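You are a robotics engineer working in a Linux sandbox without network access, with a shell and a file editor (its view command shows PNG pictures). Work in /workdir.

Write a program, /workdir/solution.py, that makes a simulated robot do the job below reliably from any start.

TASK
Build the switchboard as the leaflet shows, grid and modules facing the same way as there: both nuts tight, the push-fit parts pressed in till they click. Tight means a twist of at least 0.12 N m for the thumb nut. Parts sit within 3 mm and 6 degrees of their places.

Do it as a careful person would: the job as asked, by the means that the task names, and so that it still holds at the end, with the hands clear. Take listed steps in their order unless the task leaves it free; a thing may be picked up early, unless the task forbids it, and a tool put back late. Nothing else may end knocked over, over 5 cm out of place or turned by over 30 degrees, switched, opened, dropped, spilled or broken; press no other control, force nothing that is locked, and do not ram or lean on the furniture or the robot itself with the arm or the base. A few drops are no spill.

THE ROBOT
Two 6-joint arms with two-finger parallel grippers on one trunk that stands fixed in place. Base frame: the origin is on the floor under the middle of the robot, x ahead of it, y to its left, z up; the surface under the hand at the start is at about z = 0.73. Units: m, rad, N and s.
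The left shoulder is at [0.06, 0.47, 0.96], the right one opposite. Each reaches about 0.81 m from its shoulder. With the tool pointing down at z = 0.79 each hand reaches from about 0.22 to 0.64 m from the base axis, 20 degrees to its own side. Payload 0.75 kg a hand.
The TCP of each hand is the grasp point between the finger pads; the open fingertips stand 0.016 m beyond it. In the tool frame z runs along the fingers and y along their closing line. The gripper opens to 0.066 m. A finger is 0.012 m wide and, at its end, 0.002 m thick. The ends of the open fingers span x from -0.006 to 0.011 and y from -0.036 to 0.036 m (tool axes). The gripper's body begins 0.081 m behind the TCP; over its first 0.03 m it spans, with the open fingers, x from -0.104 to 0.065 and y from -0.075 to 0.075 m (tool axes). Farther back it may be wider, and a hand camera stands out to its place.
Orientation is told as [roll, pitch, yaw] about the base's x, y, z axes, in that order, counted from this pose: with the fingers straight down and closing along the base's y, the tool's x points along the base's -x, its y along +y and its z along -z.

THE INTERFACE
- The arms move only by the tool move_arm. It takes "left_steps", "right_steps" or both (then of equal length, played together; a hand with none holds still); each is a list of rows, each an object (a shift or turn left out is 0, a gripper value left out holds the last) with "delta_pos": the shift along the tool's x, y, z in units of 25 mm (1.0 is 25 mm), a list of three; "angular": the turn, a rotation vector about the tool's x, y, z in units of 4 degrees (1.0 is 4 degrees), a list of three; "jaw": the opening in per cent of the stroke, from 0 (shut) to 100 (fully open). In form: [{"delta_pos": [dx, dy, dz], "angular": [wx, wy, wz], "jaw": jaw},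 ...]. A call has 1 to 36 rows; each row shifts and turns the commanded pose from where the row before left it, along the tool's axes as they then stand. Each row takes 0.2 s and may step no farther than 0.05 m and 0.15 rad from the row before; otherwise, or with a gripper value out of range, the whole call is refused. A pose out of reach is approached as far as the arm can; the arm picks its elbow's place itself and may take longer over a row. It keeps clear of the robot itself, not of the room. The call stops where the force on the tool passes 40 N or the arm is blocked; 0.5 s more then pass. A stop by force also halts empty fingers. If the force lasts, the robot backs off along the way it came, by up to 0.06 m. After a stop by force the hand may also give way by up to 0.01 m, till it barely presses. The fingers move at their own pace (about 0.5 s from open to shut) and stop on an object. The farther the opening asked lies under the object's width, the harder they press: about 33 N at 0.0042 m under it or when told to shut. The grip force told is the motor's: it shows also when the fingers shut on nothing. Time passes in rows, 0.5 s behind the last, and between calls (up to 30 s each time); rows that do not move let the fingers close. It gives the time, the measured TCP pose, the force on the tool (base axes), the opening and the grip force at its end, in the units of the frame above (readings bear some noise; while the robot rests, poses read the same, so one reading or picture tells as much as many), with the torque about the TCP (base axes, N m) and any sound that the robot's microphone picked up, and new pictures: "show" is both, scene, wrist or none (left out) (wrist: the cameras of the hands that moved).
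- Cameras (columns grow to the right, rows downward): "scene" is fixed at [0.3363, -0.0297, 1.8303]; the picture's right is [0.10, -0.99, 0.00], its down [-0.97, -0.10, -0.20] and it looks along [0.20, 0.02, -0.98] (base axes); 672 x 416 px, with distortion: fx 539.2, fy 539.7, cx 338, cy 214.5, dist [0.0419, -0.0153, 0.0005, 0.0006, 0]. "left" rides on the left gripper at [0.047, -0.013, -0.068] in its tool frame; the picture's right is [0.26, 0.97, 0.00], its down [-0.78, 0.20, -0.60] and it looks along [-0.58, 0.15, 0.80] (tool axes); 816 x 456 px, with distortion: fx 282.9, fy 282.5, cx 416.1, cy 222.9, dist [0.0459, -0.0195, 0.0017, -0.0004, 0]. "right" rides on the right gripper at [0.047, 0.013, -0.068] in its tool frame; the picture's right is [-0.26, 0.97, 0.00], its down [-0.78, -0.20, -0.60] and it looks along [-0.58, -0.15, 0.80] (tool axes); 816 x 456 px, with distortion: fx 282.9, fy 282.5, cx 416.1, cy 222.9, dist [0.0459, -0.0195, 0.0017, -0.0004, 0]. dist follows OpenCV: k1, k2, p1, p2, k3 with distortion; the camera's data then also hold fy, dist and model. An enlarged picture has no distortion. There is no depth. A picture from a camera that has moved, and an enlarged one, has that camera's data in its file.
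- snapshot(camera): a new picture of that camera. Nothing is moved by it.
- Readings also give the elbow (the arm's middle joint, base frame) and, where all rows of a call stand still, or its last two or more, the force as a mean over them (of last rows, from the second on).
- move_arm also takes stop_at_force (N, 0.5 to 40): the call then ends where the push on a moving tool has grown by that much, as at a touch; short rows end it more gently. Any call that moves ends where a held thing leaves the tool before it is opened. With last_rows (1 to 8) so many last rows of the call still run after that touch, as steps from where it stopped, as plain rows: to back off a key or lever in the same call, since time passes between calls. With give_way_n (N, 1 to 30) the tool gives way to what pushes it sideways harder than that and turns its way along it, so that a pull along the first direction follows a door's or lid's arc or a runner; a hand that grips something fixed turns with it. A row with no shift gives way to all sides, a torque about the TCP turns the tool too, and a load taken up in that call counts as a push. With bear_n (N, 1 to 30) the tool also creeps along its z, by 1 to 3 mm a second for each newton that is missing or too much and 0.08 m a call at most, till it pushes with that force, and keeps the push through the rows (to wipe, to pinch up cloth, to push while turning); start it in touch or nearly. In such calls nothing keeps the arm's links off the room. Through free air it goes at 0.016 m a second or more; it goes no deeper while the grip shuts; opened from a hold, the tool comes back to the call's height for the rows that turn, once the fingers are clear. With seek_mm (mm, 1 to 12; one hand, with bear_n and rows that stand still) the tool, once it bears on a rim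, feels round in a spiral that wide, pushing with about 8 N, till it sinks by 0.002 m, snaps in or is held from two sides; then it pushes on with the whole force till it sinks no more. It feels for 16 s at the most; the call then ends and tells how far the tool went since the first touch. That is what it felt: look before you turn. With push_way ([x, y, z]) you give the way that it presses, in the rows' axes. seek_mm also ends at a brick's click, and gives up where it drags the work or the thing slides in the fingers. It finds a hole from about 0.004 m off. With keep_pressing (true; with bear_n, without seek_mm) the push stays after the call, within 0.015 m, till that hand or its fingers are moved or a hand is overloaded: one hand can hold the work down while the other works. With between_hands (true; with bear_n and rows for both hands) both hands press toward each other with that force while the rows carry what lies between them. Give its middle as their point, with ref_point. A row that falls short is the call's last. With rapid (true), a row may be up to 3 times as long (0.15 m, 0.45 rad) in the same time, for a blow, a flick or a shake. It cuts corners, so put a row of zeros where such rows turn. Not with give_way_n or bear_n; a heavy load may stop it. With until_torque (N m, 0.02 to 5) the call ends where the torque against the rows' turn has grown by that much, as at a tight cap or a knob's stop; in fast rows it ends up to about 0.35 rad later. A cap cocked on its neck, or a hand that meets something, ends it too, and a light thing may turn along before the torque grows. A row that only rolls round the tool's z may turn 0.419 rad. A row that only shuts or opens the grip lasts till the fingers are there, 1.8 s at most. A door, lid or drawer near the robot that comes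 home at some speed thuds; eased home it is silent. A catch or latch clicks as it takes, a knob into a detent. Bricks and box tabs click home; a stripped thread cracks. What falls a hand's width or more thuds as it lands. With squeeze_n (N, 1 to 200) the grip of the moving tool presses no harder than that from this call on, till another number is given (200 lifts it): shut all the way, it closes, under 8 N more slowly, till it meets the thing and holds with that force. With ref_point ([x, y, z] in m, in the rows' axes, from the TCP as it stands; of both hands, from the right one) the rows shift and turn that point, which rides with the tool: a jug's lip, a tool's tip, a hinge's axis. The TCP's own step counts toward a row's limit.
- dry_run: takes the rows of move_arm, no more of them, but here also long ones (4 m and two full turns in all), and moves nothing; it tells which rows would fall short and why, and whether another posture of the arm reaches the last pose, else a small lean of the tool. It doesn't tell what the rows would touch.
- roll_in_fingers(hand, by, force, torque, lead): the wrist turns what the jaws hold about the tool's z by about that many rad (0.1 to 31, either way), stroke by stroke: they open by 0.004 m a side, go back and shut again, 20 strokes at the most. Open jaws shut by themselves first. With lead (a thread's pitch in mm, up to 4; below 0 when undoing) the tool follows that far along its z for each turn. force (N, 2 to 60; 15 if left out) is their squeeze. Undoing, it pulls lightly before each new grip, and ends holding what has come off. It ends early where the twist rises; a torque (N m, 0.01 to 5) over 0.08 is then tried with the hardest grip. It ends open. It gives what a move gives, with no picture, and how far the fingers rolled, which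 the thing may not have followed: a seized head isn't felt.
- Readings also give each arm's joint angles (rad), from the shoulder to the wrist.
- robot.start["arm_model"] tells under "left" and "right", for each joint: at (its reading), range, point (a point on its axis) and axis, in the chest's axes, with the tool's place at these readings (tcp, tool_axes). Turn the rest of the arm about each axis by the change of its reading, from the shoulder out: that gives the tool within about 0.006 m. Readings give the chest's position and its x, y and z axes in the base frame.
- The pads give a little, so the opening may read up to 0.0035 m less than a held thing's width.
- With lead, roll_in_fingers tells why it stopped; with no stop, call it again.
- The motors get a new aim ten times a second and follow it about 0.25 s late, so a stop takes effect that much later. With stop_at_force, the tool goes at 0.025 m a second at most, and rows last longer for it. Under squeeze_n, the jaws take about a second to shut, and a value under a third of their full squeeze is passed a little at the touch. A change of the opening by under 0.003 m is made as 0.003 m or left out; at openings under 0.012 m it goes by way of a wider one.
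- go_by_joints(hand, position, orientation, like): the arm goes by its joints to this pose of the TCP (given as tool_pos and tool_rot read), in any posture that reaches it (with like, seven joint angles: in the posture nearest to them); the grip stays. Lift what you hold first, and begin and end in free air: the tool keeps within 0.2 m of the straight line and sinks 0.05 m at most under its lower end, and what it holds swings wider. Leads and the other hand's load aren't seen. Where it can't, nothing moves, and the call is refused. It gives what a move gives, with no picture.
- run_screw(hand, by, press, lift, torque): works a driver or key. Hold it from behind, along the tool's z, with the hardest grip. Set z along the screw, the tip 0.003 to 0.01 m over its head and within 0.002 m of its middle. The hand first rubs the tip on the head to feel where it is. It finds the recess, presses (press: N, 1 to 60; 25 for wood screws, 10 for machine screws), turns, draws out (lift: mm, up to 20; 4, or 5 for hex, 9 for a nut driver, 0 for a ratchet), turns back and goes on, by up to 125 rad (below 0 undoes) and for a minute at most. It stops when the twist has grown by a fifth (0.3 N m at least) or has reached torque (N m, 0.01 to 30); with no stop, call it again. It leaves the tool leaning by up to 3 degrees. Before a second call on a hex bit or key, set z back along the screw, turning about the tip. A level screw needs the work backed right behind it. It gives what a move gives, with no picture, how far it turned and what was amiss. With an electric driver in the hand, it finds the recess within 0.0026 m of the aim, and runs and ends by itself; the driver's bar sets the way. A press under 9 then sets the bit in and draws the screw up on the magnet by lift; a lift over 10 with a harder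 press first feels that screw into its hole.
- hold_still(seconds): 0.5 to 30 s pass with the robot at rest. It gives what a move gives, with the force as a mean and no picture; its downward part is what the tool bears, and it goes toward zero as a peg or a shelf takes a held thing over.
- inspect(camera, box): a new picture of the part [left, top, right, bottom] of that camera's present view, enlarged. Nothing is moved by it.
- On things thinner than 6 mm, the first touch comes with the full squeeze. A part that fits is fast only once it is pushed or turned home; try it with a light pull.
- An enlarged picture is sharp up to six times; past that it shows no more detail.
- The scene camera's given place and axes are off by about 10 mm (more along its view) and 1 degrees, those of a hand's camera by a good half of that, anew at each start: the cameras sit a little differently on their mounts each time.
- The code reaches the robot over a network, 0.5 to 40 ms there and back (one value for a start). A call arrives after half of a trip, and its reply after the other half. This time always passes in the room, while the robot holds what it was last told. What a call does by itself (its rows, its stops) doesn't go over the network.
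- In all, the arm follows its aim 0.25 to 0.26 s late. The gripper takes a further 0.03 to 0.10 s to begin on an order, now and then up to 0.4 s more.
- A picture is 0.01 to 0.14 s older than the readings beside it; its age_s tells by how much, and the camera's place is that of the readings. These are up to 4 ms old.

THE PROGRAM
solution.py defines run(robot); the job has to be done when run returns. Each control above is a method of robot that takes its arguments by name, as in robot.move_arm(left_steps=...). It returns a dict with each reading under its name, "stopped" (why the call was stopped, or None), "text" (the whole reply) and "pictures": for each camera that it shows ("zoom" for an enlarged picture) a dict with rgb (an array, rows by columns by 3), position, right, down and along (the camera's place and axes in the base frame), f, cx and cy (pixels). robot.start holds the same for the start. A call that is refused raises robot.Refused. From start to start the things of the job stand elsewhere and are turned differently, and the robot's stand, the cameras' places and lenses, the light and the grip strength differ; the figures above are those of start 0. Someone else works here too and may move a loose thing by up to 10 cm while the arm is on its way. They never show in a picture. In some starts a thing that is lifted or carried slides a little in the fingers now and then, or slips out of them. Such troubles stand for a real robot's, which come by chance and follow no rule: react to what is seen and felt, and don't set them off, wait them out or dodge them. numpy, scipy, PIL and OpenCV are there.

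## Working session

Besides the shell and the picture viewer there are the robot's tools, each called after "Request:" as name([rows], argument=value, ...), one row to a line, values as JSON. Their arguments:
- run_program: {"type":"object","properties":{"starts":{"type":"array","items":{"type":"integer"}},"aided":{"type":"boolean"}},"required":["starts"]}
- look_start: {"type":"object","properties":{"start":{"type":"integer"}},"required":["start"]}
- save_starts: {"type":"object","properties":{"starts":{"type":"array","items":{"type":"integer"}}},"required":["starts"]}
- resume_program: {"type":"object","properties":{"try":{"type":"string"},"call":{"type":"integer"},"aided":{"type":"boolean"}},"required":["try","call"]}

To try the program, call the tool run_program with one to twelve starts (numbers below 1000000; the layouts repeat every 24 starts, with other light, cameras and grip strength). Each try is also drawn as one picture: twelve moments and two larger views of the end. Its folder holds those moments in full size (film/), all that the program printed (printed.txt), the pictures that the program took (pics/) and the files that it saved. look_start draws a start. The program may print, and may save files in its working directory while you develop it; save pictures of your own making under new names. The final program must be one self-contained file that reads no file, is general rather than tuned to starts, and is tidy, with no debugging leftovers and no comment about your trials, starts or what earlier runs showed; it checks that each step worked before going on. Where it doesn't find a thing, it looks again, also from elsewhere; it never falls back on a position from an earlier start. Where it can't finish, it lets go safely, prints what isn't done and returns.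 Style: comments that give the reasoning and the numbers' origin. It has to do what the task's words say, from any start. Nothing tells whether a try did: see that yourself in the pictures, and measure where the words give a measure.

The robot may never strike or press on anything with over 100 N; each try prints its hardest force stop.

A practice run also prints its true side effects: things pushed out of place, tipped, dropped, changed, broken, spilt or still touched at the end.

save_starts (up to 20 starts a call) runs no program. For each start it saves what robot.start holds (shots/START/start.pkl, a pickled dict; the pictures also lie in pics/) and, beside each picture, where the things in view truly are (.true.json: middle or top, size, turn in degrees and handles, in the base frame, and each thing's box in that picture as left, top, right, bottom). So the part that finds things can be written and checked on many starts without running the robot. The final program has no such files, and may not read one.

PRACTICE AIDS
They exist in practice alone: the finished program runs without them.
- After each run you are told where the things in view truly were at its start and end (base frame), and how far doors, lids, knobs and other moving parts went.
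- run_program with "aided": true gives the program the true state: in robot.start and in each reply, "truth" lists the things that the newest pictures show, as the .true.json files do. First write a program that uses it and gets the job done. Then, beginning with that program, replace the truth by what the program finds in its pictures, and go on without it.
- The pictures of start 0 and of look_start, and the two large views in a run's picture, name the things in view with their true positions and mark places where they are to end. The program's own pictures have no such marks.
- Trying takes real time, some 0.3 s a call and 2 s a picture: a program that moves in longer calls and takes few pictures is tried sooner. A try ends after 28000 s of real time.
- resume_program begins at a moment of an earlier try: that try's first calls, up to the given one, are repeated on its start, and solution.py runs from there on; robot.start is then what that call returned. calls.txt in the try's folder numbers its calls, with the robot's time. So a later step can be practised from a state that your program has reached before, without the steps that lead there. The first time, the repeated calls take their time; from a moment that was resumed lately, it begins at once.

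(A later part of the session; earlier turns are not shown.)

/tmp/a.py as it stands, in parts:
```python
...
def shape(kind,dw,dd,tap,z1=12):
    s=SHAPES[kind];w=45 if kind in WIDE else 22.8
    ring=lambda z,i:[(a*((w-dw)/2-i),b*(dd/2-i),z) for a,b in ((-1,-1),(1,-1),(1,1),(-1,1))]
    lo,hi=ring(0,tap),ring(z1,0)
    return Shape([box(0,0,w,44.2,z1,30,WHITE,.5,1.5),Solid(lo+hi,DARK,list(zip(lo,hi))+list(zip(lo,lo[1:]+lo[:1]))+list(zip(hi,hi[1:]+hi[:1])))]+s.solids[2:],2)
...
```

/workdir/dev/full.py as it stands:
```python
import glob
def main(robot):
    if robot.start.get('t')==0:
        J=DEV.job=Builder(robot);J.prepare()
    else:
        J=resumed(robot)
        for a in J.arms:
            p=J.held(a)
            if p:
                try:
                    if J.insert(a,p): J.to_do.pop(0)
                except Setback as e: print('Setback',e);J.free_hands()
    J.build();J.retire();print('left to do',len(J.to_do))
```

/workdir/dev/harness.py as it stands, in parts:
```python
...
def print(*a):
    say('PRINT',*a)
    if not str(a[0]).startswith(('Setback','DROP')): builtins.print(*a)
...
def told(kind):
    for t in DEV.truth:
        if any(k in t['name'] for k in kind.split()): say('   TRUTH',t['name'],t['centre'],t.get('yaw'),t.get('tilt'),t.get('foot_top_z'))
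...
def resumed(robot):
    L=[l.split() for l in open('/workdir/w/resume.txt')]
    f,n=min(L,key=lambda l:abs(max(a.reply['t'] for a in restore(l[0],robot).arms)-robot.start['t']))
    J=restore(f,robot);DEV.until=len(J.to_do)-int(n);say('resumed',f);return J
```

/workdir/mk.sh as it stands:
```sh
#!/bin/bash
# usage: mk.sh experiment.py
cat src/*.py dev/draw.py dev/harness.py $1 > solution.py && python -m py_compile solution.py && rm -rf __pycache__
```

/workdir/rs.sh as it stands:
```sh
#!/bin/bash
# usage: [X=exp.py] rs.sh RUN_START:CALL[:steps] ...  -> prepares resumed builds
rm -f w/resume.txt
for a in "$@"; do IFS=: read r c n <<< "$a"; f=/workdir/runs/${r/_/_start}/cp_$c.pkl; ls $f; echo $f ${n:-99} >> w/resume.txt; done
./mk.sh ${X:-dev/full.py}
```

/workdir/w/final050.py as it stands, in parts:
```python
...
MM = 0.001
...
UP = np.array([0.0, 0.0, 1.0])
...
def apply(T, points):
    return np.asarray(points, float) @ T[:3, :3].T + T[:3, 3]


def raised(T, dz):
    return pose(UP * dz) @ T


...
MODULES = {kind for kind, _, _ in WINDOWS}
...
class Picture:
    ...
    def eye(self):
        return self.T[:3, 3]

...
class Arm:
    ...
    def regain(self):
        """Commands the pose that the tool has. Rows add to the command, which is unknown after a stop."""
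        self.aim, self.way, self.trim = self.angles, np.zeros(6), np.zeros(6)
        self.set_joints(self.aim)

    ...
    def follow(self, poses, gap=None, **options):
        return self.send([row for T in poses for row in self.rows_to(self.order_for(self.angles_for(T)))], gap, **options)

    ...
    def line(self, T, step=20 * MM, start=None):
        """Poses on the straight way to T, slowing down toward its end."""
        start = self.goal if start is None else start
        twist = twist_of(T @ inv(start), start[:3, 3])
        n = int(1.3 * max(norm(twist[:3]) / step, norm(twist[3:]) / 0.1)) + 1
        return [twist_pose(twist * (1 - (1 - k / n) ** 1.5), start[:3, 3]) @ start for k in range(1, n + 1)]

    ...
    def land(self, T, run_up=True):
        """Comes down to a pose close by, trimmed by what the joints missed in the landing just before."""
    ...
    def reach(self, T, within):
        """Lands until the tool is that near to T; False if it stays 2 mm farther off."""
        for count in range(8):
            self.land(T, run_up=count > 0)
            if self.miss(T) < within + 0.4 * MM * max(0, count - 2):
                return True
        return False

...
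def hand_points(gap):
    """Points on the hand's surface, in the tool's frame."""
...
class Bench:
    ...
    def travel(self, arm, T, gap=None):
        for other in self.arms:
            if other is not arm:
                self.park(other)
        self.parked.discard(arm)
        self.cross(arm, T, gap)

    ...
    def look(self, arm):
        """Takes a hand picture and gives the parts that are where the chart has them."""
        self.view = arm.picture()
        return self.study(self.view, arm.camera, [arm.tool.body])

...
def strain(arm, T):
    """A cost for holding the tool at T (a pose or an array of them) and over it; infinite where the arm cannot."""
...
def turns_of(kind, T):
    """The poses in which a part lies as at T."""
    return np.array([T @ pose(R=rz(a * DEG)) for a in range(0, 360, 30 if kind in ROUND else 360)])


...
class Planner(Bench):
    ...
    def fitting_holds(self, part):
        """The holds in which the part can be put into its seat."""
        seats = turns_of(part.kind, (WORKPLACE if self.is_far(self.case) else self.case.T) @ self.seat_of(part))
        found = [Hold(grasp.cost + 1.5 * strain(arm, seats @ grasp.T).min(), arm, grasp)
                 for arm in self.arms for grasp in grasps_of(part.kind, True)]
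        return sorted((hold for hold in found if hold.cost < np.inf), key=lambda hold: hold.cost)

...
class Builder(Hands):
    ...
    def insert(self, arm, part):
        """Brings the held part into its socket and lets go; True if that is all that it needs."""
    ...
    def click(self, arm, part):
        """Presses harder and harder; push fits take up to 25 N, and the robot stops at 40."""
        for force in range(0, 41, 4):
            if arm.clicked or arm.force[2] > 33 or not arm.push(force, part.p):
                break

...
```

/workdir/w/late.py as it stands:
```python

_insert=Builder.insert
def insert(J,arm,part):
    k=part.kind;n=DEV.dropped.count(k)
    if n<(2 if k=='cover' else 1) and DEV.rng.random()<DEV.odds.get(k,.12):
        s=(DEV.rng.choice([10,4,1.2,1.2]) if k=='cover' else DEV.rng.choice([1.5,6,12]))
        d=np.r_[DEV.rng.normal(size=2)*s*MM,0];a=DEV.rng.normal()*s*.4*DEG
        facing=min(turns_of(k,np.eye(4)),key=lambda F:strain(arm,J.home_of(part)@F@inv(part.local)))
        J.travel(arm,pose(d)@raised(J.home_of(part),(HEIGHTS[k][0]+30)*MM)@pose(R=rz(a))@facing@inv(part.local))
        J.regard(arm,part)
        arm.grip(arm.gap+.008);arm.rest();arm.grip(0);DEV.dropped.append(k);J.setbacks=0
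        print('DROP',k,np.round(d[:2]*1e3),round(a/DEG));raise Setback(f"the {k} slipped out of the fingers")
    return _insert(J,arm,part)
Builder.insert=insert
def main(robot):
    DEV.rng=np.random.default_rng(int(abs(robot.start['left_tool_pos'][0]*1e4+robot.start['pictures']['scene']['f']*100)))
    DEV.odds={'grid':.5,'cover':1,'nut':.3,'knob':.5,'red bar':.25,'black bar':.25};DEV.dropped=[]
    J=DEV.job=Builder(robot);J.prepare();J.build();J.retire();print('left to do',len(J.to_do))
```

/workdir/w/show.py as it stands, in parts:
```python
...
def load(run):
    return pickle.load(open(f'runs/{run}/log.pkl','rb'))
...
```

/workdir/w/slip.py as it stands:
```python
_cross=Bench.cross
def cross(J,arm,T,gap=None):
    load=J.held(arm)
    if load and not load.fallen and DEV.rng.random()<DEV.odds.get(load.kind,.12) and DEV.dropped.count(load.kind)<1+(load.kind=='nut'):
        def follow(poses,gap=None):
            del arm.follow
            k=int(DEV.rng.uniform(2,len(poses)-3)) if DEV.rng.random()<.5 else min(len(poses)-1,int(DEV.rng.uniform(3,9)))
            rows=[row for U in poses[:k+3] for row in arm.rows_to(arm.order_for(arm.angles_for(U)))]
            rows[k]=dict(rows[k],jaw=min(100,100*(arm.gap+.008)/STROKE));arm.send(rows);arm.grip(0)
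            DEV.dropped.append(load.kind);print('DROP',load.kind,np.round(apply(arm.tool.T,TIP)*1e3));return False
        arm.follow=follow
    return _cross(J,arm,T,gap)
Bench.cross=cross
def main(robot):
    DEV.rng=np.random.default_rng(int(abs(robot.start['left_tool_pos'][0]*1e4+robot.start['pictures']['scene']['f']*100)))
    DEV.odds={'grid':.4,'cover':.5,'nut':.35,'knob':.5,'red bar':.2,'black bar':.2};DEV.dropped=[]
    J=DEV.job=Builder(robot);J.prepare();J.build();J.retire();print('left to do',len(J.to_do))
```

```bash
cd /workdir && for x in 027_start28:643 029_start39:1216 034_start53:1258 038_start56:1317 038_start62:1322 042_start65:1616 042_start67:1376 048_start114:17; do f=${x%:*}; n=${x#*:}; echo "--- $f"; sed -n "$((n-2)),$((n+22))p" runs/$f/out.txt | grep -E "heard|REL|TRUTH|##|=====| tip " | sed 's/dq .*//; s/trim.*//; s/Tz.*//; s/err \[[^]]*\]//; s/miss \[[^]]*\]//; s/  */ /g' | cut -c1-110; done
```

```text
--- 027_start28
1285 1320.7 REL knob [ 0.9 -1.6 7.5 -0.2 -0.5 120.2]
1286 1322.0 go_by_joints {'hand': 'right'} | None | heard: pop
1289 1323.8 REL knob [ 0.4 -0.7 9.1 -0.2 -0.4 120. ]
1293 1327.0 REL knob [ -1.1 0.9 12.6 0.2 -0.2 120. ]
1297 1330.1 REL knob [ -0.3 0.9 12.4 -0.5 0.7 119.9]
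1301 1333.3 REL knob [ -0.3 0.2 11.5 -0.3 -0.2 120.2]
1304 1335.7 REL knob [ -0.1 0.2 3.8 -0.6 -0.5 119.9]
1305 1337.4 r 3 tip [383.2 -24.7 62.6] F [ 4. 6.2 -1.5] 
1306 1338.1 r 1 tip [383. -24.9 63.5] F [ 3.6 5.3 -0.7] 
1307 1338.9 r 1 tip [383. -24.7 61.7] F [1.7 0.2 7. ] 
1308 1339.6 r 1 tip [382.9 -24.6 61.4] F [ 3. 3.4 10.3] 
1309 1340.4 move_arm {} | None | heard: snap
1309 1340.4 r 1 tip [383.3 -24.6 60.2] F [ 2.8 3.5 12.8] 
1311 1342.1 r 1 tip [383.5 -23.8 60.6] F [1.5 3. 0.2] 
1312 1343.7 r 5 tip [383.9 -24.3 100.8] F [-0.2 -0.3 -0.9] 
1313 1344.6 r 1 tip [384.4 -23.9 102.2] F [ 1.2 2.2 -2.9] 
1314 1344.6 REL knob [-0. 0.2 -0.3 -0. -0. 0. ]
1314 1344.6 TRUTH regulator knob [0.38, -0.021, 0.795] -51.0 0 [0.788, 0.802]
--- 029_start39
1349 1356.8 REL knob [ -1.2 1.7 5.7 0.6 -1. 120.1]
1350 1358.1 r 2 tip [385.9 -23.2 62.8] F [ 5.1 5.7 -0.6] 
1351 1358.8 move_arm {} | None | heard: pop
1351 1358.8 r 1 tip [385.9 -23.1 62.9] F [ 5.6 5.8 -1.5] 
1352 1359.8 r 1 tip [386.1 -23.2 62. ] F [-0.5 0.3 7.8] 
1353 1360.7 r 1 tip [386.1 -23.4 62.1] F [-0.7 1.4 9.3] 
1354 1361.4 move_arm {} | None | heard: snap
1354 1361.4 r 1 tip [386.2 -23.2 61.3] F [ 0.1 1.9 13. ] 
1356 1363.2 r 1 tip [386.1 -23.1 61.1] F [ 2.1 3. -0.5] 
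1357 1364.8 r 5 tip [386.8 -22.1 102.4] F [ 0.3 0.4 -2.5] 
1358 1365.7 r 1 tip [386.9 -22. 103.8] F [-0.7 -1. -1.8] 
1359 1365.7 REL knob [-0.2 0.2 0.1 -0. -0. 0. ]
1359 1365.7 TRUTH regulator knob [0.382, -0.026, 0.795] -61.0 0 [0.788, 0.802]
1360 1370.0 r 17 tip [ 331.5 -489.8 138.3] F [ 3.5 -0.3 -0.5] 
1360 1370.0 ===== end
--- 034_start53
1217 1243.7 REL knob [ -0.6 0.3 12.1 0.5 0.2 120.1]
1219 1245.7 hold_still {'seconds': 0.5} | None | heard: pop
1219 1245.7 land r tip [387.6 -41.9 64.7] F [-1.8 -2.4 0.5] 
1220 1245.7 REL knob [ 0.5 -0.4 4.3 0.5 0.8 119.8]
1221 1247.2 r 3 tip [388.4 -41.3 62.3] F [-3. -3.5 1.6] 
1222 1247.9 r 1 tip [388.4 -41.3 62.3] F [-3.5 -3.1 1.8] 
1223 1248.6 r 1 tip [388.5 -41.3 61.9] F [-1.2 -1.6 6.9] 
1224 1249.3 r 1 tip [388.5 -41.5 61.2] F [ 1.7 0.8 10.9] 
1225 1250.0 move_arm {} | None | heard: snap
1225 1250.0 r 1 tip [388.3 -41.4 60.5] F [ 1.8 0.7 15.9] 
1227 1251.8 r 1 tip [388.3 -41.1 61.5] F [-1.2 0.1 -0.7] 
1228 1253.3 r 5 tip [388.8 -41. 103.3] F [-0.7 -0.7 -1.3] 
1229 1254.2 r 1 tip [388.7 -41.1 103.5] F [-0.8 -0.9 -0.7] 
1230 1254.2 REL knob [ 0.1 0. -0. 0. -0. -0. ]
1230 1254.2 TRUTH regulator knob [0.393, -0.046, 0.795] -76.0 0 [0.788, 0.802]
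1231 1258.3 r 16 tip [ 332.2 -487.9 140.7] F [ 3.3 0.5 -0.2] 
1231 1258.3 ===== end
--- 038_start56
1301 1335.7 move_arm {} | None | heard: snap
1301 1335.7 r 1 tip [353.6 -10. 58.3] F [-1.3 -1.2 27.7] 
1302 1336.6 go_by_joints {'hand': 'right'} | None | heard: pop
1303 1337.3 r 1 tip [353.8 -9.7 61.6] F [-0.6 -0.3 -1.3] 
1304 1338.1 r 1 tip [354.1 -9. 63.4] F [-0.5 -1. -1.9] 
1305 1339.6 r 5 tip [353.5 -10. 101.7] F [-0.7 -0.7 -2.7] 
1306 1340.6 r 1 tip [353.4 -10. 102. ] F [-0.5 -0.8 -1.6] 
1307 1340.6 REL cover [ 0.2 0.4 0.3 -1.3 -0.3 -0.1]
1307 1340.6 TRUTH cover plate [0.348, -0.007, 0.777] -88.0 0 [0.766, 0.787]
1307 1340.6 ## survey
1308 1345.1 r 17 tip [ 331.9 -492.6 138.9] F [ 3.4 -0.5 -1.9] 
1312 1345.1 ===== advance 15 knob
1312 1345.1 ## pick knob@(397,-231) right c0.0 lean0 w24
1313 1349.6 r 14 tip [ 398.8 -229.6 49.6] F [0.4 0.7 1.4] 
1315 1351.1 r 4 tip [ 397.4 -230.6 19.3] F [1.3 0.6 0.4] 
1318 1353.0 land r tip [ 396.5 -231.4 2.8] F [-1.1 -1.1 0.7] 
1319 1354.0 r 1 tip [ 398.6 -230.8 2.6] F [0.2 0.5 6.5] 
1320 1355.3 r 4 tip [ 397.1 -232.4 22. ] F [ 2.8 1.6 -2. ] 
--- 038_start62
1309 1293.3 REL knob [-0.2 0.2 11. 0.6 0.5 90.1]
1311 1295.5 hold_still {'seconds': 0.5} | None | heard: pop
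1311 1295.5 land r tip [383.1 -23.3 66.8] F [-3.9 -6.3 1. ] 
1312 1295.5 REL knob [-0.7 -0.2 6.2 0.9 0.7 90. ]
1315 1298.4 land r tip [383.5 -24.3 70.8] F [ 0. -0.3 0.2] 
1316 1298.4 REL knob [ 0.6 0.1 10.2 -0.1 0.4 90.2]
1319 1301.3 land r tip [382.9 -24.6 70.2] F [-0.5 0.4 0.7] 
1320 1301.3 REL knob [ 0.8 -0.5 9.6 -0.1 -0.5 90.1]
1323 1304.2 land r tip [383.1 -24.3 70.2] F [-2.2 -3.8 -0.2] 
1324 1304.2 REL knob [ 0.4 -0. 9.5 0. -0.2 90.1]
1326 1306.4 land r tip [383.1 -23.2 64.5] F [2. 1.1 1.1] 
1327 1306.4 REL knob [-0.6 -0.2 4.1 -0.1 -0.1 90. ]
1328 1307.9 r 3 tip [383.7 -23.4 61.8] F [1.5 1.3 6.9] 
1329 1308.7 r 1 tip [383.7 -23.4 61.8] F [2.2 1.1 8.5] 
1330 1309.4 r 1 tip [383.7 -23.3 61.4] F [ 0.5 -0.1 12.5] 
1331 1310.1 r 1 tip [383.7 -23.3 61.4] F [-2.6 -3.4 13.2] 
1332 1310.9 r 1 tip [383.5 -23.4 60.9] F [-1.2 -3.3 14. ] 
1333 1311.6 move_arm {} | None | heard: snap
1333 1311.6 r 1 tip [383.4 -23.6 60.1] F [-0.2 -2.9 18. ] 
--- 042_start65
1511 1605.4 move_arm {} | None | heard: snap
1511 1605.4 l 1 tip [351.6 7.3 58.4] F [ 1.3 -2.8 24.5] 
1513 1606.9 move_arm {} | None | heard: pop
1513 1606.9 l 1 tip [351.7 6.2 64.9] F [-1.4 0.7 -2.2] 
1514 1608.0 l 1 tip [352. 5.6 66.6] F [ 0.8 -0.4 -2.2] 
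1515 1609.6 l 5 tip [351.8 5.7 106.4] F [ 0.2 -0.2 -0.8] 
1516 1610.5 l 1 tip [352.8 4.6 109.3] F [ 3.1 -4.9 -1.2] 
1517 1610.5 REL cover [ 0.2 0.1 0.1 -1.2 -0.3 -0.1]
1517 1610.5 TRUTH cover plate [0.345, 0.004, 0.777] -90.0 0 [0.766, 0.787]
1517 1610.5 ## survey
1518 1614.9 l 17 tip [331. 488.6 140.4] F [2. 0.8 0.2] 
1522 1614.9 ===== advance 15 knob
1522 1614.9 ## pick knob@(450,-139) right c0.0 lean0 w24
1523 1619.9 r 18 tip [ 450.9 -139.3 48.5] F [0.5 0. 1.5] 
1525 1621.6 r 4 tip [ 450.1 -139.4 18.3] F [0.3 0.2 1.2] 
1528 1623.5 land r tip [ 449.7 -139.9 3.1] F [-0.7 -1.4 1. ] 
1529 1624.4 r 1 tip [ 450.5 -139.2 2.7] F [ 1.1 -0.1 7.1] 
1530 1625.8 r 4 tip [ 449.6 -139.6 23.5] F [ 3.5 2.3 -1.3] 
--- 042_start67
1340 1366.6 move_arm {} | None | heard: snap
1340 1366.6 r 1 tip [354.2 -6.7 58. ] F [ 0.7 0.8 25.4] 
1341 1367.4 go_by_joints {'hand': 'right'} | None | heard: pop
1342 1368.2 r 1 tip [355.6 -5.8 65.1] F [ 0.2 -0.2 -1.8] 
1343 1368.9 r 1 tip [355.9 -5.3 66.7] F [ 1.3 1.7 -1.1] 
1344 1370.4 r 5 tip [355.5 -6.3 104.6] F [ 0.1 -0.4 -2.4] 
1345 1371.4 r 1 tip [355.4 -6.1 105.2] F [ 1.3 1.2 -1.4] 
1346 1371.4 REL cover [ 0.3 -0.6 0. 0.1 -0.7 -0.2]
1346 1371.4 TRUTH cover plate [0.349, -0.002, 0.777] 90.0 0 [0.766, 0.787]
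1346 1371.4 ## survey
1347 1375.7 r 17 tip [ 331.6 -490.5 138.3] F [ 2.6 -0.7 -0.3] 
1351 1375.7 ===== advance 15 knob
1351 1375.7 ## pick knob@(401,-241) right c0.0 lean0 w24
1352 1380.0 r 14 tip [ 401.7 -240.6 48.9] F [0.7 0.4 1. ] 
1354 1381.5 r 4 tip [ 401.9 -240.6 20.1] F [ 1. -0.3 0.8] 
1357 1383.3 land r tip [ 400.8 -241.3 2.7] F [-1.3 0.3 1.2] 
1358 1384.3 r 1 tip [ 400.7 -241.3 2.6] F [-1.5 -1.2 2. ] 
1359 1385.6 r 4 tip [ 400.3 -241.4 21.3] F [ 1.7 1. -1.9] 
--- 048_start114
1616 1711.9 land r tip [438.6 -0.1 10. ] F [-2.8 -3.3 2.4] 
1617 1712.6 go_by_joints {'hand': 'right'} | None | heard: pop
1619 1714.4 land r tip [438.6 -1.5 8.1] F [-2.1 -2.6 2.4] 
1622 1717.0 land r tip [438.1 -0.6 8.7] F [-1.3 -2.4 2.4] 
1625 1719.5 land r tip [438.2 -2.1 8.2] F [-2.6 -2.5 1.7] 
1628 1722.1 land r tip [438.1 -1.6 8.6] F [-3.6 -4.9 3.5] 
1629 1728.0 r 27 tip [436.8 -78.3 11.2] F [ 3.9 3. -0.7] 
1629 1728.0 ## free_hands
1630 1729.0 r 1 tip [437.1 -80.1 10.6] F [ 3.7 2.2 -1.3] 
1631 1730.5 r 5 tip [436.1 -81.6 45.8] F [ 4. 2.7 -0.7] 
1631 1730.5 ===== freed
1631 1730.5 ## survey
1632 1736.0 r 25 tip [ 331. -490.4 138.4] F [ 3.3 0.2 -0.1] 
1639 1736.0 ## search ['knob'] still lost []
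```

```bash
cd /workdir && for r in $(ls runs | sed 's/_.*//' | sort -u); do f=$(ls -d runs/${r}_* | head -1); echo -n "$r:$(grep -c 'pop"' $f/solution.py 2>/dev/null) "; done; echo; for f in runs/*/out.txt; do if grep -q "## press cover" $f; then echo -n "$(dirname $f | xargs basename) "; fi; done; echo; grep -n "## press cover" -A60 runs/042_start67/out.txt | grep -E "heard|REL|TRUTH|##|=====| tip " | sed 's/dq .*//; s/trim.*//; s/Tz.*//; s/  */ /g' | cut -c1-150 | head -40; ls runs/042_start67/cp_13* runs/042_start65/cp_15* runs/038_start56/cp_13* runs/038_start62/cp_13*; diff <(sed -n '/^class Part/,/^class Bench/p' runs/042_start67/solution.py) <(sed -n '/^class Part/,/^class Bench/p' solution.py)
```

```text
002: 004:0 005:0 006:0 007:0 008:0 009:0 010:0 011:0 012:0 013:0 014:0 015:0 016:0 017:0 018:0 019:0 020:0 021:0 022:0 023:0 024:0 025:0 026:0 027:0 028:0 029:0 030:2 031:2 032:2 033:2 034:2 035:2 036:2 037:2 038:2 039:2 040:2 041:2 042:2 043:2 044:2 045:2 046:2 047:2 048:2 049:2 050:2 051:0 052:0 053:0 054:0 055:0 
027_start28 029_start35 029_start39 034_start49 034_start50 034_start51 034_start52 034_start53 034_start55 035_start49 037_start50 038_start56 038_start57 038_start58 038_start59 038_start60 038_start61 038_start62 038_start63 042_start64 042_start65 042_start66 042_start67 042_start68 042_start69 044_start109 044_start110 044_start113 045_start111 046_start113 046_start114 046_start118 046_start119 046_start121 046_start122 046_start123 046_start124 046_start125 
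1359:1323 1345.7 ## press cover@(352,-5)
1360-1324 1348.1 r 4 tip [352.2 -5.3 74.4] err [-0.3 0.3 -0.5 -0. -0. 0.2] F [-0.1 0.5 1.2] 
1363-1325 1348.1 REL cover [ 1. 0.2 2.2 -0.8 1.1 0.6]
1364-1327 1350.6 land r tip [352.2 -4.8 63.5] miss [-0.3 0.9 0.6 0. -0. 0.3] F [1.2 1. 0.8] 
1365-1330 1353.2 land r tip [352.5 -6.4 62.8] miss [ 0.1 -0.7 -0.1 0.2 0.1 -0.2] F [1.6 0.8 1.6] 
1366-1332 1355.0 land r tip [352.1 -6.7 60.6] miss [-0.4 -1. 0.7 -0. 0.1 -0. ] F [-1.8 -4. 3.4] 
1367-1333 1361.3 r 29 tip [354.4 -5.3 59.5] err [ 1.8 0.6 -0. -0. -0.3 0.2] F [ 2.6 4.6 -0.2] 
1368-1334 1362.1 r 1 tip [354.5 -6.8 59.7] err [ 1.9 -0.9 0.1 -0. -0.3 0.2] F [ 3.2 5.2 -1. ] 
1369-1335 1362.8 r 1 tip [354.3 -6.8 59.2] err [ 1.7 -0.9 -0.4 -0. -0.3 0.2] F [-0.2 -0.6 4.9] 
1370-1336 1363.6 r 1 tip [354.4 -6.5 58.8] err [ 1.8 -0.5 -0.7 0.1 -0.3 0.2] F [-0.2 0. 16.1] 
1371-1337 1364.4 r 1 tip [354.3 -6.6 58.8] err [ 1.7 -0.6 -0.7 0.1 -0.1 0.2] F [-0.8 -0.7 15.1] 
1372-1338 1365.1 r 1 tip [354.3 -6.6 58.7] err [ 1.8 -0.7 -0.8 0.1 -0.1 0.2] F [-0.9 -0.6 17.2] 
1373-1339 1365.9 r 1 tip [354.3 -6.7 58.5] err [ 1.8 -0.8 -1. -0. -0.1 0.2] F [ 0.1 -1.6 19.2] 
1374-1340 1366.6 move_arm {} | None | heard: snap
1375-1340 1366.6 r 1 tip [354.2 -6.7 58. ] err [ 1.7 -0.7 -1.5 0.1 -0.1 0.2] F [ 0.7 0.8 25.4] 
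1376-1341 1367.4 go_by_joints {'hand': 'right'} | None | heard: pop
1377-1342 1368.2 r 1 tip [355.6 -5.8 65.1] err [ 1.4 0.9 2.1 -0. -0.1 -0. ] F [ 0.2 -0.2 -1.8] 
1379-1343 1368.9 r 1 tip [355.9 -5.3 66.7] err [ 1.7 1.4 3.7 0.1 -0.2 -0.1] F [ 1.3 1.7 -1.1] 
1380-1344 1370.4 r 5 tip [355.5 -6.3 104.6] err [ 1.2 0.4 1.6 0. -0.3 -0. ] F [ 0.1 -0.4 -2.4] 
1381-1345 1371.4 r 1 tip [355.4 -6.1 105.2] err [ 1.2 0.6 2.1 0. -0.3 -0. ] F [ 1.3 1.2 -1.4] 
1383-1346 1371.4 REL cover [ 0.3 -0.6 0. 0.1 -0.7 -0.2]
1384-1346 1371.4 TRUTH cover plate [0.349, -0.002, 0.777] 90.0 0 [0.766, 0.787]
1385-1346 1371.4 ## survey
1386-1347 1375.7 r 17 tip [ 331.6 -490.5 138.3] err [ 1.5 -0.5 -1.7 -0.1 0.5 0.4] F [ 2.6 -0.7 -0.3] 
1390-1351 1375.7 ===== advance 15 knob
1391-1351 1375.7 ## pick knob@(401,-241) right c0.0 lean0 w24
1392-1352 1380.0 r 14 tip [ 401.7 -240.6 48.9] err [0.5 0.5 1. 0. 0.1 0.1] F [0.7 0.4 1. ] 
1394-1354 1381.5 r 4 tip [ 401.9 -240.6 20.1] err [ 0.7 0.5 1.3 -0. -0.3 0.2] F [ 1. -0.3 0.8] 
1396-1357 1383.3 land r tip [ 400.8 -241.3 2.7] miss [-0.3 -0.2 -0.1 -0.2 -0. 0.1] F [-1.3 0.3 1.2] 
1397-1358 1384.3 r 1 tip [ 400.7 -241.3 2.6] err [-0.4 -0.2 -0.2 -0.2 -0. 0.1] F [-1.5 -1.2 2. ] 
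1398-1359 1385.6 r 4 tip [ 400.3 -241.4 21.3] err [-0.9 -0.3 -1.5 -0.2 0.1 0.2] F [ 1.7 1. -1.9] 
1400-1360 1385.6 ===== insert
1401-1360 1385.6 ## insert right knob@(400,-241)
1402-1361 1389.2 r 15 tip [387.5 -30.9 99. ] err [ 1. -0.4 0.3 0.1 -0.2 0. ] F [-4. -4.5 0. ] 
1404-1362 1389.2 REL knob [ 0.4 1.4 38.4 0.3 0.5 120. ]
1405-1363 1390.9 r 4 tip [386.1 -31.1 77.3] err [-0.2 -0.7 -0.2 0.2 -0.1 0.2] F [ 1. -0.1 2. ] 
1407-1364 1390.9 REL knob [ 0.6 0. 16.6 0.2 0.9 120.2]
1408-1367 1393.7 land r tip [386.9 -30.6 71.8] miss [ 0.8 -0.1 -0.2 -0. -0.1 0.2] F [1. 2. 2.] 
1410-1368 1393.7 REL knob [ 0. 0.8 11.1 0.3 0.6 120.2]
1411-1371 1396.6 land r tip [386.2 -30. 72.7] miss [ 0.1 0.4 0.4 0.1 -0.2 -0.2] F [0.1 0.5 1.3] 
runs/038_start56/cp_130.pkl
runs/038_start56/cp_1312.pkl
runs/038_start56/cp_1321.pkl
runs/038_start56/cp_1347.pkl
runs/038_start62/cp_1339.pkl
runs/038_start62/cp_136.pkl
runs/042_start65/cp_1522.pkl
runs/042_start65/cp_1531.pkl
runs/042_start65/cp_1535.pkl
runs/042_start65/cp_154.pkl
runs/042_start65/cp_1549.pkl
runs/042_start65/cp_1558.pkl
runs/042_start65/cp_1586.pkl
runs/042_start67/cp_1351.pkl
runs/042_start67/cp_1360.pkl
runs/042_start67/cp_1385.pkl
3c3
<         super().__init__(chart, None, np.eye(4), np.zeros(6), SHAPES[kind])
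---
>         super().__init__(chart, None, pose(R=FACING), np.zeros(6), SHAPES[kind])
14a15
>         self.shifts = 0  # how often it has been set down on the table
```

```bash
cd /workdir && python - <<'EOF'
import pickle,sys
import numpy as np
for run,calls in (('042_start67',(1290,1400)),('038_start56',(1260,1360)),('038_start62',(1290,1345))):
    L=pickle.load(open(f'runs/{run}/log.pkl','rb'))
    last={}
    print(run)
    for e in L:
        if e.get('truth') and calls[0]<=e['call']<=calls[1]:
            ch=[]
            for i,t in enumerate(e['truth']):
                k=(t['name'],round(t['centre'][0]*50),round(t['centre'][1]*50));v=(t.get('tilt'),tuple(t.get('foot_top_z',())))
                if 'knob' not in k[0] and last.get(k)!=v: ch.append((k[0][:9],v)); last[k]=v
            if ch: print(e['call'],ch)
EOF
```

```text
042_start67
1293 [('switchboa', (0, (0.73, 0.781))), ('module gr', (0, (0.766, 0.779))), ('thumb nut', (0, (0.77, 0.781))), ('thumb nut', (0, (0.77, 0.781))), ('pilot mod', (0, (0.758, 0.79))), ('switch mo', (0, (0.758, 0.793))), ('switch mo', (0, (0.758, 0.793))), ('fan regul', (0, (0.758, 0.796))), ('fuse modu', (0, (0.758, 0.791))), ('switch mo', (0, (0.758, 0.793))), ('outlet mo', (0, (0.758, 0.788))), ('outlet mo', (0, (0.758, 0.788))), ('switch mo', (0, (0.758, 0.793))), ('cover pla', (0, (0.75, 0.772))), ('leaflet', (0, (0.73, 0.995)))]
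1296 [('cover pla', (1, (0.799, 0.823)))]
1298 [('cover pla', (0, (0.778, 0.801)))]
1302 [('cover pla', (0, (0.771, 0.793)))]
1306 [('cover pla', (0, (0.771, 0.794)))]
1310 [('cover pla', (0, (0.772, 0.795)))]
1314 [('cover pla', (0, (0.772, 0.794)))]
1318 [('cover pla', (0, (0.772, 0.795)))]
1323 [('cover pla', (1, (0.767, 0.792)))]
1346 [('cover pla', (0, (0.766, 0.787)))]
038_start56
1261 [('switchboa', (0, (0.73, 0.781))), ('module gr', (0, (0.766, 0.779))), ('thumb nut', (0, (0.77, 0.781))), ('thumb nut', (0, (0.77, 0.781))), ('pilot mod', (0, (0.758, 0.79))), ('switch mo', (0, (0.758, 0.793))), ('switch mo', (0, (0.758, 0.793))), ('fan regul', (0, (0.758, 0.796))), ('fuse modu', (0, (0.758, 0.791))), ('switch mo', (0, (0.758, 0.793))), ('outlet mo', (0, (0.758, 0.788))), ('outlet mo', (0, (0.758, 0.788))), ('switch mo', (0, (0.758, 0.793))), ('cover pla', (1, (0.744, 0.769)))]
1263 [('cover pla', (0, (0.801, 0.824)))]
1265 [('cover pla', (0, (0.779, 0.802)))]
1269 [('cover pla', (0, (0.772, 0.794)))]
1277 [('cover pla', (0, (0.771, 0.794)))]
1282 [('cover pla', (0, (0.767, 0.789)))]
1307 [('cover pla', (0, (0.766, 0.787)))]
038_start62
1291 [('switchboa', (0, (0.73, 0.781))), ('module gr', (0, (0.766, 0.779))), ('thumb nut', (0, (0.77, 0.781))), ('pilot mod', (0, (0.758, 0.79))), ('switch mo', (0, (0.758, 0.793))), ('switch mo', (0, (0.758, 0.793))), ('fan regul', (0, (0.758, 0.796))), ('fuse modu', (0, (0.758, 0.791))), ('switch mo', (0, (0.758, 0.793))), ('outlet mo', (0, (0.758, 0.788))), ('outlet mo', (0, (0.758, 0.788))), ('switch mo', (0, (0.758, 0.793))), ('cover pla', (0, (0.766, 0.788)))]
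1312 [('cover pla', (0, (0.766, 0.787)))]
```

```bash
cd /workdir && cat > w/pop1.py <<'EOF'
def poke(J,part):
    J.to_do.insert(0,(part.kind,part.seat))
    _, arm, grasp = J.fitting_holds(part)[0]
    facing = min(turns_of(part.kind, np.eye(4)), key=lambda F: strain(arm, part.T @ F @ grasp.T))
    points = apply(grasp.T, hand_points(0))
    top = facing @ raised(grasp.T, part.shape.solids[0].corners[:, 2].max() - points[:, 2].min())
    say('#### POKE',part.kind,np.round(part.seat[:2,3]*1e3))
    J.travel(arm, raised(part.T @ top, 15 * MM), grasp.width - 7 * MM)
    J.look(arm)
    arm.reach(raised(part.T @ top, 3 * MM), 1 * MM)
    arm.land(part.T @ top, run_up=False)
    arm.clicked=False
    J.click(arm,part)
    c=arm.clicked;F=arm.force[2]
    arm.regain();arm.follow(arm.line(raised(arm.goal, 30 * MM),8*MM))
    J.look(arm);told('cover')
    print('poke',part.kind,np.round(part.seat[:2,3]*1e3),'snap',c,'F',F,'after',arm.clicked)
    J.to_do.pop(0)
def main(robot):
    J=resumed(robot)
    for p in J.parts: 
        for k,v in dict(earlier=None,whence=None,laid=0*UP,guesses=[],sought=False).items(): p.__dict__.setdefault(k,v)
    poke(J,J.parts[2])
    for p in J.parts:
        if p.kind in MODULES and (p.kind!='regulator' or J.to_do): poke(J,p)
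    poke(J,J.parts[2])
EOF
X=w/pop1.py ./rs.sh 042_67:1351 038_62:1339
```

```text
/workdir/runs/042_start67/cp_1351.pkl
/workdir/runs/038_start62/cp_1339.pkl
```

Request:
resume_program(try="042_start67", call=1351, aided=true)

```text
start 67: the program ran to its end; ended at 1616 s after 244 calls; force stops 0; side effects: none; picture: runs/056_start67/film.png
truly, at the start (base frame, m): switchboard case middle [0.605, -0.004, 0.755], turned -99.0 degrees; module grid middle [0.689, 0.252, 0.737], turned -87.0 degrees; red terminal bar middle [0.443, 0.052, 0.738], turned -87.0 degrees; black terminal bar middle [0.457, -0.036, 0.738], turned -88.0 degrees; thumb nut middle [0.424, -0.11, 0.735], turned -105.0 degrees; thumb nut middle [0.486, -0.111, 0.735], turned -83.0 degrees; pilot module middle [0.587, -0.288, 0.746], turned -105.0 degrees; switch module middle [0.472, 0.264, 0.747], turned -114.0 degrees; switch module middle [0.483, 0.216, 0.747], turned -94.0 degrees; fan regulator middle [0.58, -0.183, 0.749], turned -70.0 degrees; fuse module middle [0.499, -0.333, 0.746], turned -74.0 degrees; switch module middle [0.498, 0.146, 0.747], turned -65.0 degrees; outlet module middle [0.389, 0.215, 0.745], turned -81.0 degrees; outlet module middle [0.391, 0.136, 0.745], turned -112.0 degrees; switch module middle [0.573, 0.14, 0.747], turned -95.0 degrees; regulator knob middle [0.401, -0.238, 0.737], turned -123.0 degrees
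truly, at the end (base frame, m): switchboard case middle [0.349, -0.002, 0.755], turned -90.0 degrees; module grid middle [0.35, -0.001, 0.773], turned -90.0 degrees; pilot module middle [0.385, 0.061, 0.774], turned -90.0 degrees; switch module middle [0.315, 0.062, 0.775], turned -90.0 degrees; switch module middle [0.385, 0.036, 0.775], turned -90.0 degrees; fan regulator middle [0.385, -0.027, 0.777], turned -90.0 degrees; fuse module middle [0.385, -0.064, 0.775], turned -90.0 degrees; switch module middle [0.385, 0.01, 0.775], turned -90.0 degrees; outlet module middle [0.315, -0.025, 0.773], turned -90.0 degrees; outlet module middle [0.315, 0.024, 0.773], turned -90.0 degrees; regulator knob middle [0.401, -0.238, 0.737], turned -123.0 degrees; cover plate middle [0.349, -0.002, 0.777], turned 90.0 degrees
poke cover [0. 0.] snap True F 21.6 after True
poke outlet [-25. -35.] snap False F 33.2 after False
poke outlet [ 25. -35.] snap False F 35.5 after False
poke regulator [26. 35.] snap False F 33.5 after False
poke switch [-11.  35.] snap False F 35.7 after False
poke switch [-37.  35.] snap False F 35.8 after False
poke switch [-63. -35.] snap False F 34.3 after False
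poke switch [ 63. -35.] snap False F 35.4 after False
poke pilot [-63.  35.] snap False F 33.5 after False
poke fuse [63. 35.] snap False F 34.5 after False
poke cover [0. 0.] snap False F 36.2 after False
```

Request:
resume_program(try="038_start62", call=1339, aided=true)

```text
refused: try: one of 050_start99, 050_start105, 050_start96, 050_start97, 050_start100, 050_start104, 051_start102, 052_start102, 053_start101, 054_start102, 055_start102, 056_start67
```

```bash
cd /workdir && cp w/final050.py solution.py; for f in runs/0[2-4]*/out.txt; do if grep -q "left to do 0" $f && ! grep -q "resumed" $f; then echo "$(dirname $f | xargs basename) snaps $(grep -o 'heard:.*' $f | grep -o snap | wc -l) pops $(grep -o 'heard:.*' $f | grep -o pop | wc -l) $(python - <<EOF
import pickle
L=pickle.load(open('$(dirname $f)/log.pkl','rb'))
c=[t['foot_top_z'] for e in L for t in e.get('truth',[]) or [] if 'cover' in t['name']]
print(c[-1] if c else '')
EOF
)"; fi; done; cat src/90_run.py; grep -n "clicked\|heard" src/*.py dev/*.py w/slip.py w/late.py; cat w/ed.py; grep -n "POKE cover" -A32 runs/056_start67/out.txt | grep -E "heard|REL|TRUTH|##|=====| tip " | sed 's/dq .*//; s/trim.*//; s/Tz.*//; s/  */ /g' | cut -c1-130 | head -22
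```

```text
027_start28 snaps 11 pops 1 [0.766, 0.787]
029_start39 snaps 13 pops 1 [0.766, 0.787]
034_start51 snaps 13 pops 0 [0.766, 0.788]
034_start52 snaps 13 pops 0 [0.766, 0.788]
034_start53 snaps 13 pops 1 [0.766, 0.787]
034_start55 snaps 13 pops 0 [0.766, 0.788]
038_start56 snaps 13 pops 1 [0.766, 0.787]
038_start57 snaps 13 pops 0 [0.766, 0.788]
038_start58 snaps 13 pops 0 [0.766, 0.788]
038_start59 snaps 13 pops 0 [0.766, 0.788]
038_start60 snaps 13 pops 0 [0.766, 0.788]
038_start61 snaps 13 pops 0 [0.766, 0.788]
038_start62 snaps 13 pops 1 [0.766, 0.787]
038_start63 snaps 13 pops 0 [0.766, 0.788]
042_start64 snaps 13 pops 0 [0.766, 0.788]
042_start65 snaps 13 pops 1 [0.766, 0.787]
042_start66 snaps 13 pops 0 [0.766, 0.788]
042_start67 snaps 13 pops 1 [0.766, 0.787]
042_start68 snaps 13 pops 0 [0.766, 0.788]
042_start69 snaps 13 pops 0 [0.766, 0.788]
044_start109 snaps 13 pops 0 [0.766, 0.788]
044_start110 snaps 13 pops 0 [0.766, 0.788]
044_start113 snaps 13 pops 0 [0.766, 0.788]
045_start111 snaps 13 pops 0 [0.766, 0.788]
046_start113 snaps 13 pops 0 [0.766, 0.788]
046_start118 snaps 13 pops 0 [0.766, 0.788]
046_start119 snaps 13 pops 0 [0.766, 0.788]
046_start121 snaps 13 pops 0 [0.766, 0.788]
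046_start122 snaps 13 pops 0 [0.766, 0.788]
046_start123 snaps 13 pops 0 [0.766, 0.788]
046_start124 snaps 13 pops 0 [0.766, 0.788]
046_start125 snaps 13 pops 0 [0.766, 0.788]
def run(robot):
    builder = Builder(robot)
    try:
        builder.prepare()
        builder.build()
    except (Setback, robot.Refused) as error:
        print(f"Stopped: {error}.")
    finally:
        builder.retire()
    print("Not done: " + ", ".join(kind for kind, _ in builder.to_do) if builder.to_do else "The switchboard is built.")
src/00_head.py:6:and the same picture, and pressed until its click is heard; a nut is turned until the wrist feels its torque.
src/40_arm.py:74:        self.clicked = False  # a push fit was heard to snap, and not to pop out again
src/40_arm.py:84:        heard = str(reply.get("heard", ""))
src/40_arm.py:85:        if "snap" in heard or "pop" in heard:
src/40_arm.py:86:            self.clicked = heard.rfind("snap") > heard.rfind("pop")
src/70_build.py:54:        arm.clicked = False
src/70_build.py:81:        self.withdraw(arm, part, arm.clicked or part is self.grid)
src/70_build.py:82:        return arm.clicked or part is self.grid and self.height_of(part) < 1.5 * MM
src/70_build.py:97:            if arm.clicked or arm.force[2] > 33 or not arm.push(force, part.p):
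src/70_build.py:113:        arm.clicked = False
src/70_build.py:122:        self.withdraw(arm, part, arm.clicked)
src/70_build.py:124:        if not arm.clicked and self.height_of(part) > 0.8 * MM:
dev/e2.py:53:        if 'heard' in a.reply['text']: break
dev/harness.py:23:                if o['stopped'] or name not in('move_arm','go_by_joints','hold_still') or extra or name=='move_arm' and len(kw)>1 or any('sound' in l or 'heard' in l for l in extra): say('   ',name,{k:v for k,v in kw.items() if 'steps' not in k and k not in('position','orientation','like')},'|',o['stopped'],'|',' / '.join(extra)[:400])
def sub(p,*pairs):
    s=open(p).read()
    for a,b in zip(pairs[::2],pairs[1::2]):
        assert s.count(a)==1,(p,a,s.count(a))
        s=s.replace(a,b)
    open(p,'w').write(s)
2:1351 0.0 #### POKE cover [0. 0.]
3-1352 1381.0 r 20 tip [352.1 -3.9 74.8] err [ 1.1 0.6 2.1 0.2 -0.2 0.2] F [0.6 0.6 1.5] 
5-1355 1383.0 land r tip [350.6 -4.2 60.6] miss [-0.4 0.3 -0. 0.2 -0. 0.1] F [0.9 1.4 1.5] 
6-1357 1384.8 land r tip [350.8 -4. 57.9] miss [-0.2 0.5 0.2 -0.1 0. 0.1] F [-2.5 -3.3 1. ] 
7-1358 1385.5 r 1 tip [350.8 -4. 57.9] err [-0.5 0.7 0.3 0.1 0. 0.2] F [-2. -3.4 1.5] 
8-1359 1386.3 r 1 tip [350.8 -3.9 57.8] err [-0.5 0.8 0.1 0.1 0. 0.2] F [ 0.1 -0.6 5.5] 
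9-1360 1387.0 r 1 tip [350.8 -3.8 57.7] err [-0.4 0.9 0. 0.2 0.1 0.2] F [-0.8 0.4 12.6] 
10-1361 1387.8 r 1 tip [350.7 -3.7 57.6] err [-0.5 1. -0.1 0.2 0.1 0.2] F [-0.8 -3.5 15.6] 
11-1362 1388.5 r 1 tip [350.7 -3.8 57.5] err [-0.5 0.9 -0.1 0.1 0.1 0.2] F [-2.2 -3.2 18.7] 
12-1363 1389.2 move_arm {} | None | heard: snap
13-1363 1389.2 r 1 tip [350.6 -3.9 57.5] err [-0.6 0.8 -0.1 0.1 0.1 0.2] F [-3.2 -5.6 21.6] 
14-1365 1391.6 r 5 tip [352.2 -3.1 87.9] err [ 1.5 0.7 0.4 0.1 -0.3 -0. ] F [-0.4 0.4 -2.1] 
17-1366 1391.6 #### POKE outlet [-25. -35.]
18-1367 1396.0 r 18 tip [ 330.6 -489.3 139.1] err [ 0.6 0.7 -0.9 -0. 0.1 0.1] F [2. 0. 0.] 
19-1368 1400.5 l 19 tip [316.5 20.7 74.4] err [-0.6 -0.4 1.6 0.1 -0. -0.3] F [-0.4 -1.4 1.3] 
21-1371 1402.7 land l tip [316.7 20.7 61. ] miss [-0.5 -0.3 0.1 0.1 -0. -0.3] F [-0.7 -1.1 0.7] 
22-1373 1404.4 land l tip [316.8 20.6 58.4] miss [-0.4 -0.4 0.5 0.1 -0. -0.3] F [ 0.8 -0.1 3.2] 
23-1374 1405.2 l 1 tip [316.8 20.6 58.4] err [-0.6 -0.6 0.6 0.1 -0.1 -0.5] F [-0.3 -1. 3.1] 
24-1375 1405.9 l 1 tip [316.9 20.7 58.4] err [-0.6 -0.6 0.6 0.2 -0.1 -0.3] F [-1.1 1.3 8.3] 
25-1376 1406.6 l 1 tip [316.8 20.6 58.3] err [-0.6 -0.6 0.5 -0. -0. -0.3] F [-0.1 0.2 16.2] 
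26-1377 1407.4 l 1 tip [316.9 20.7 58.4] err [-0.5 -0.5 0.6 -0. -0. -0.2] F [ 0.3 0.9 19. ] 
27-1378 1408.1 l 1 tip [316.9 20.7 58.4] err [-0.5 -0.5 0.6 -0. -0. -0.2] F [-1.2 5.1 19.5] 
```

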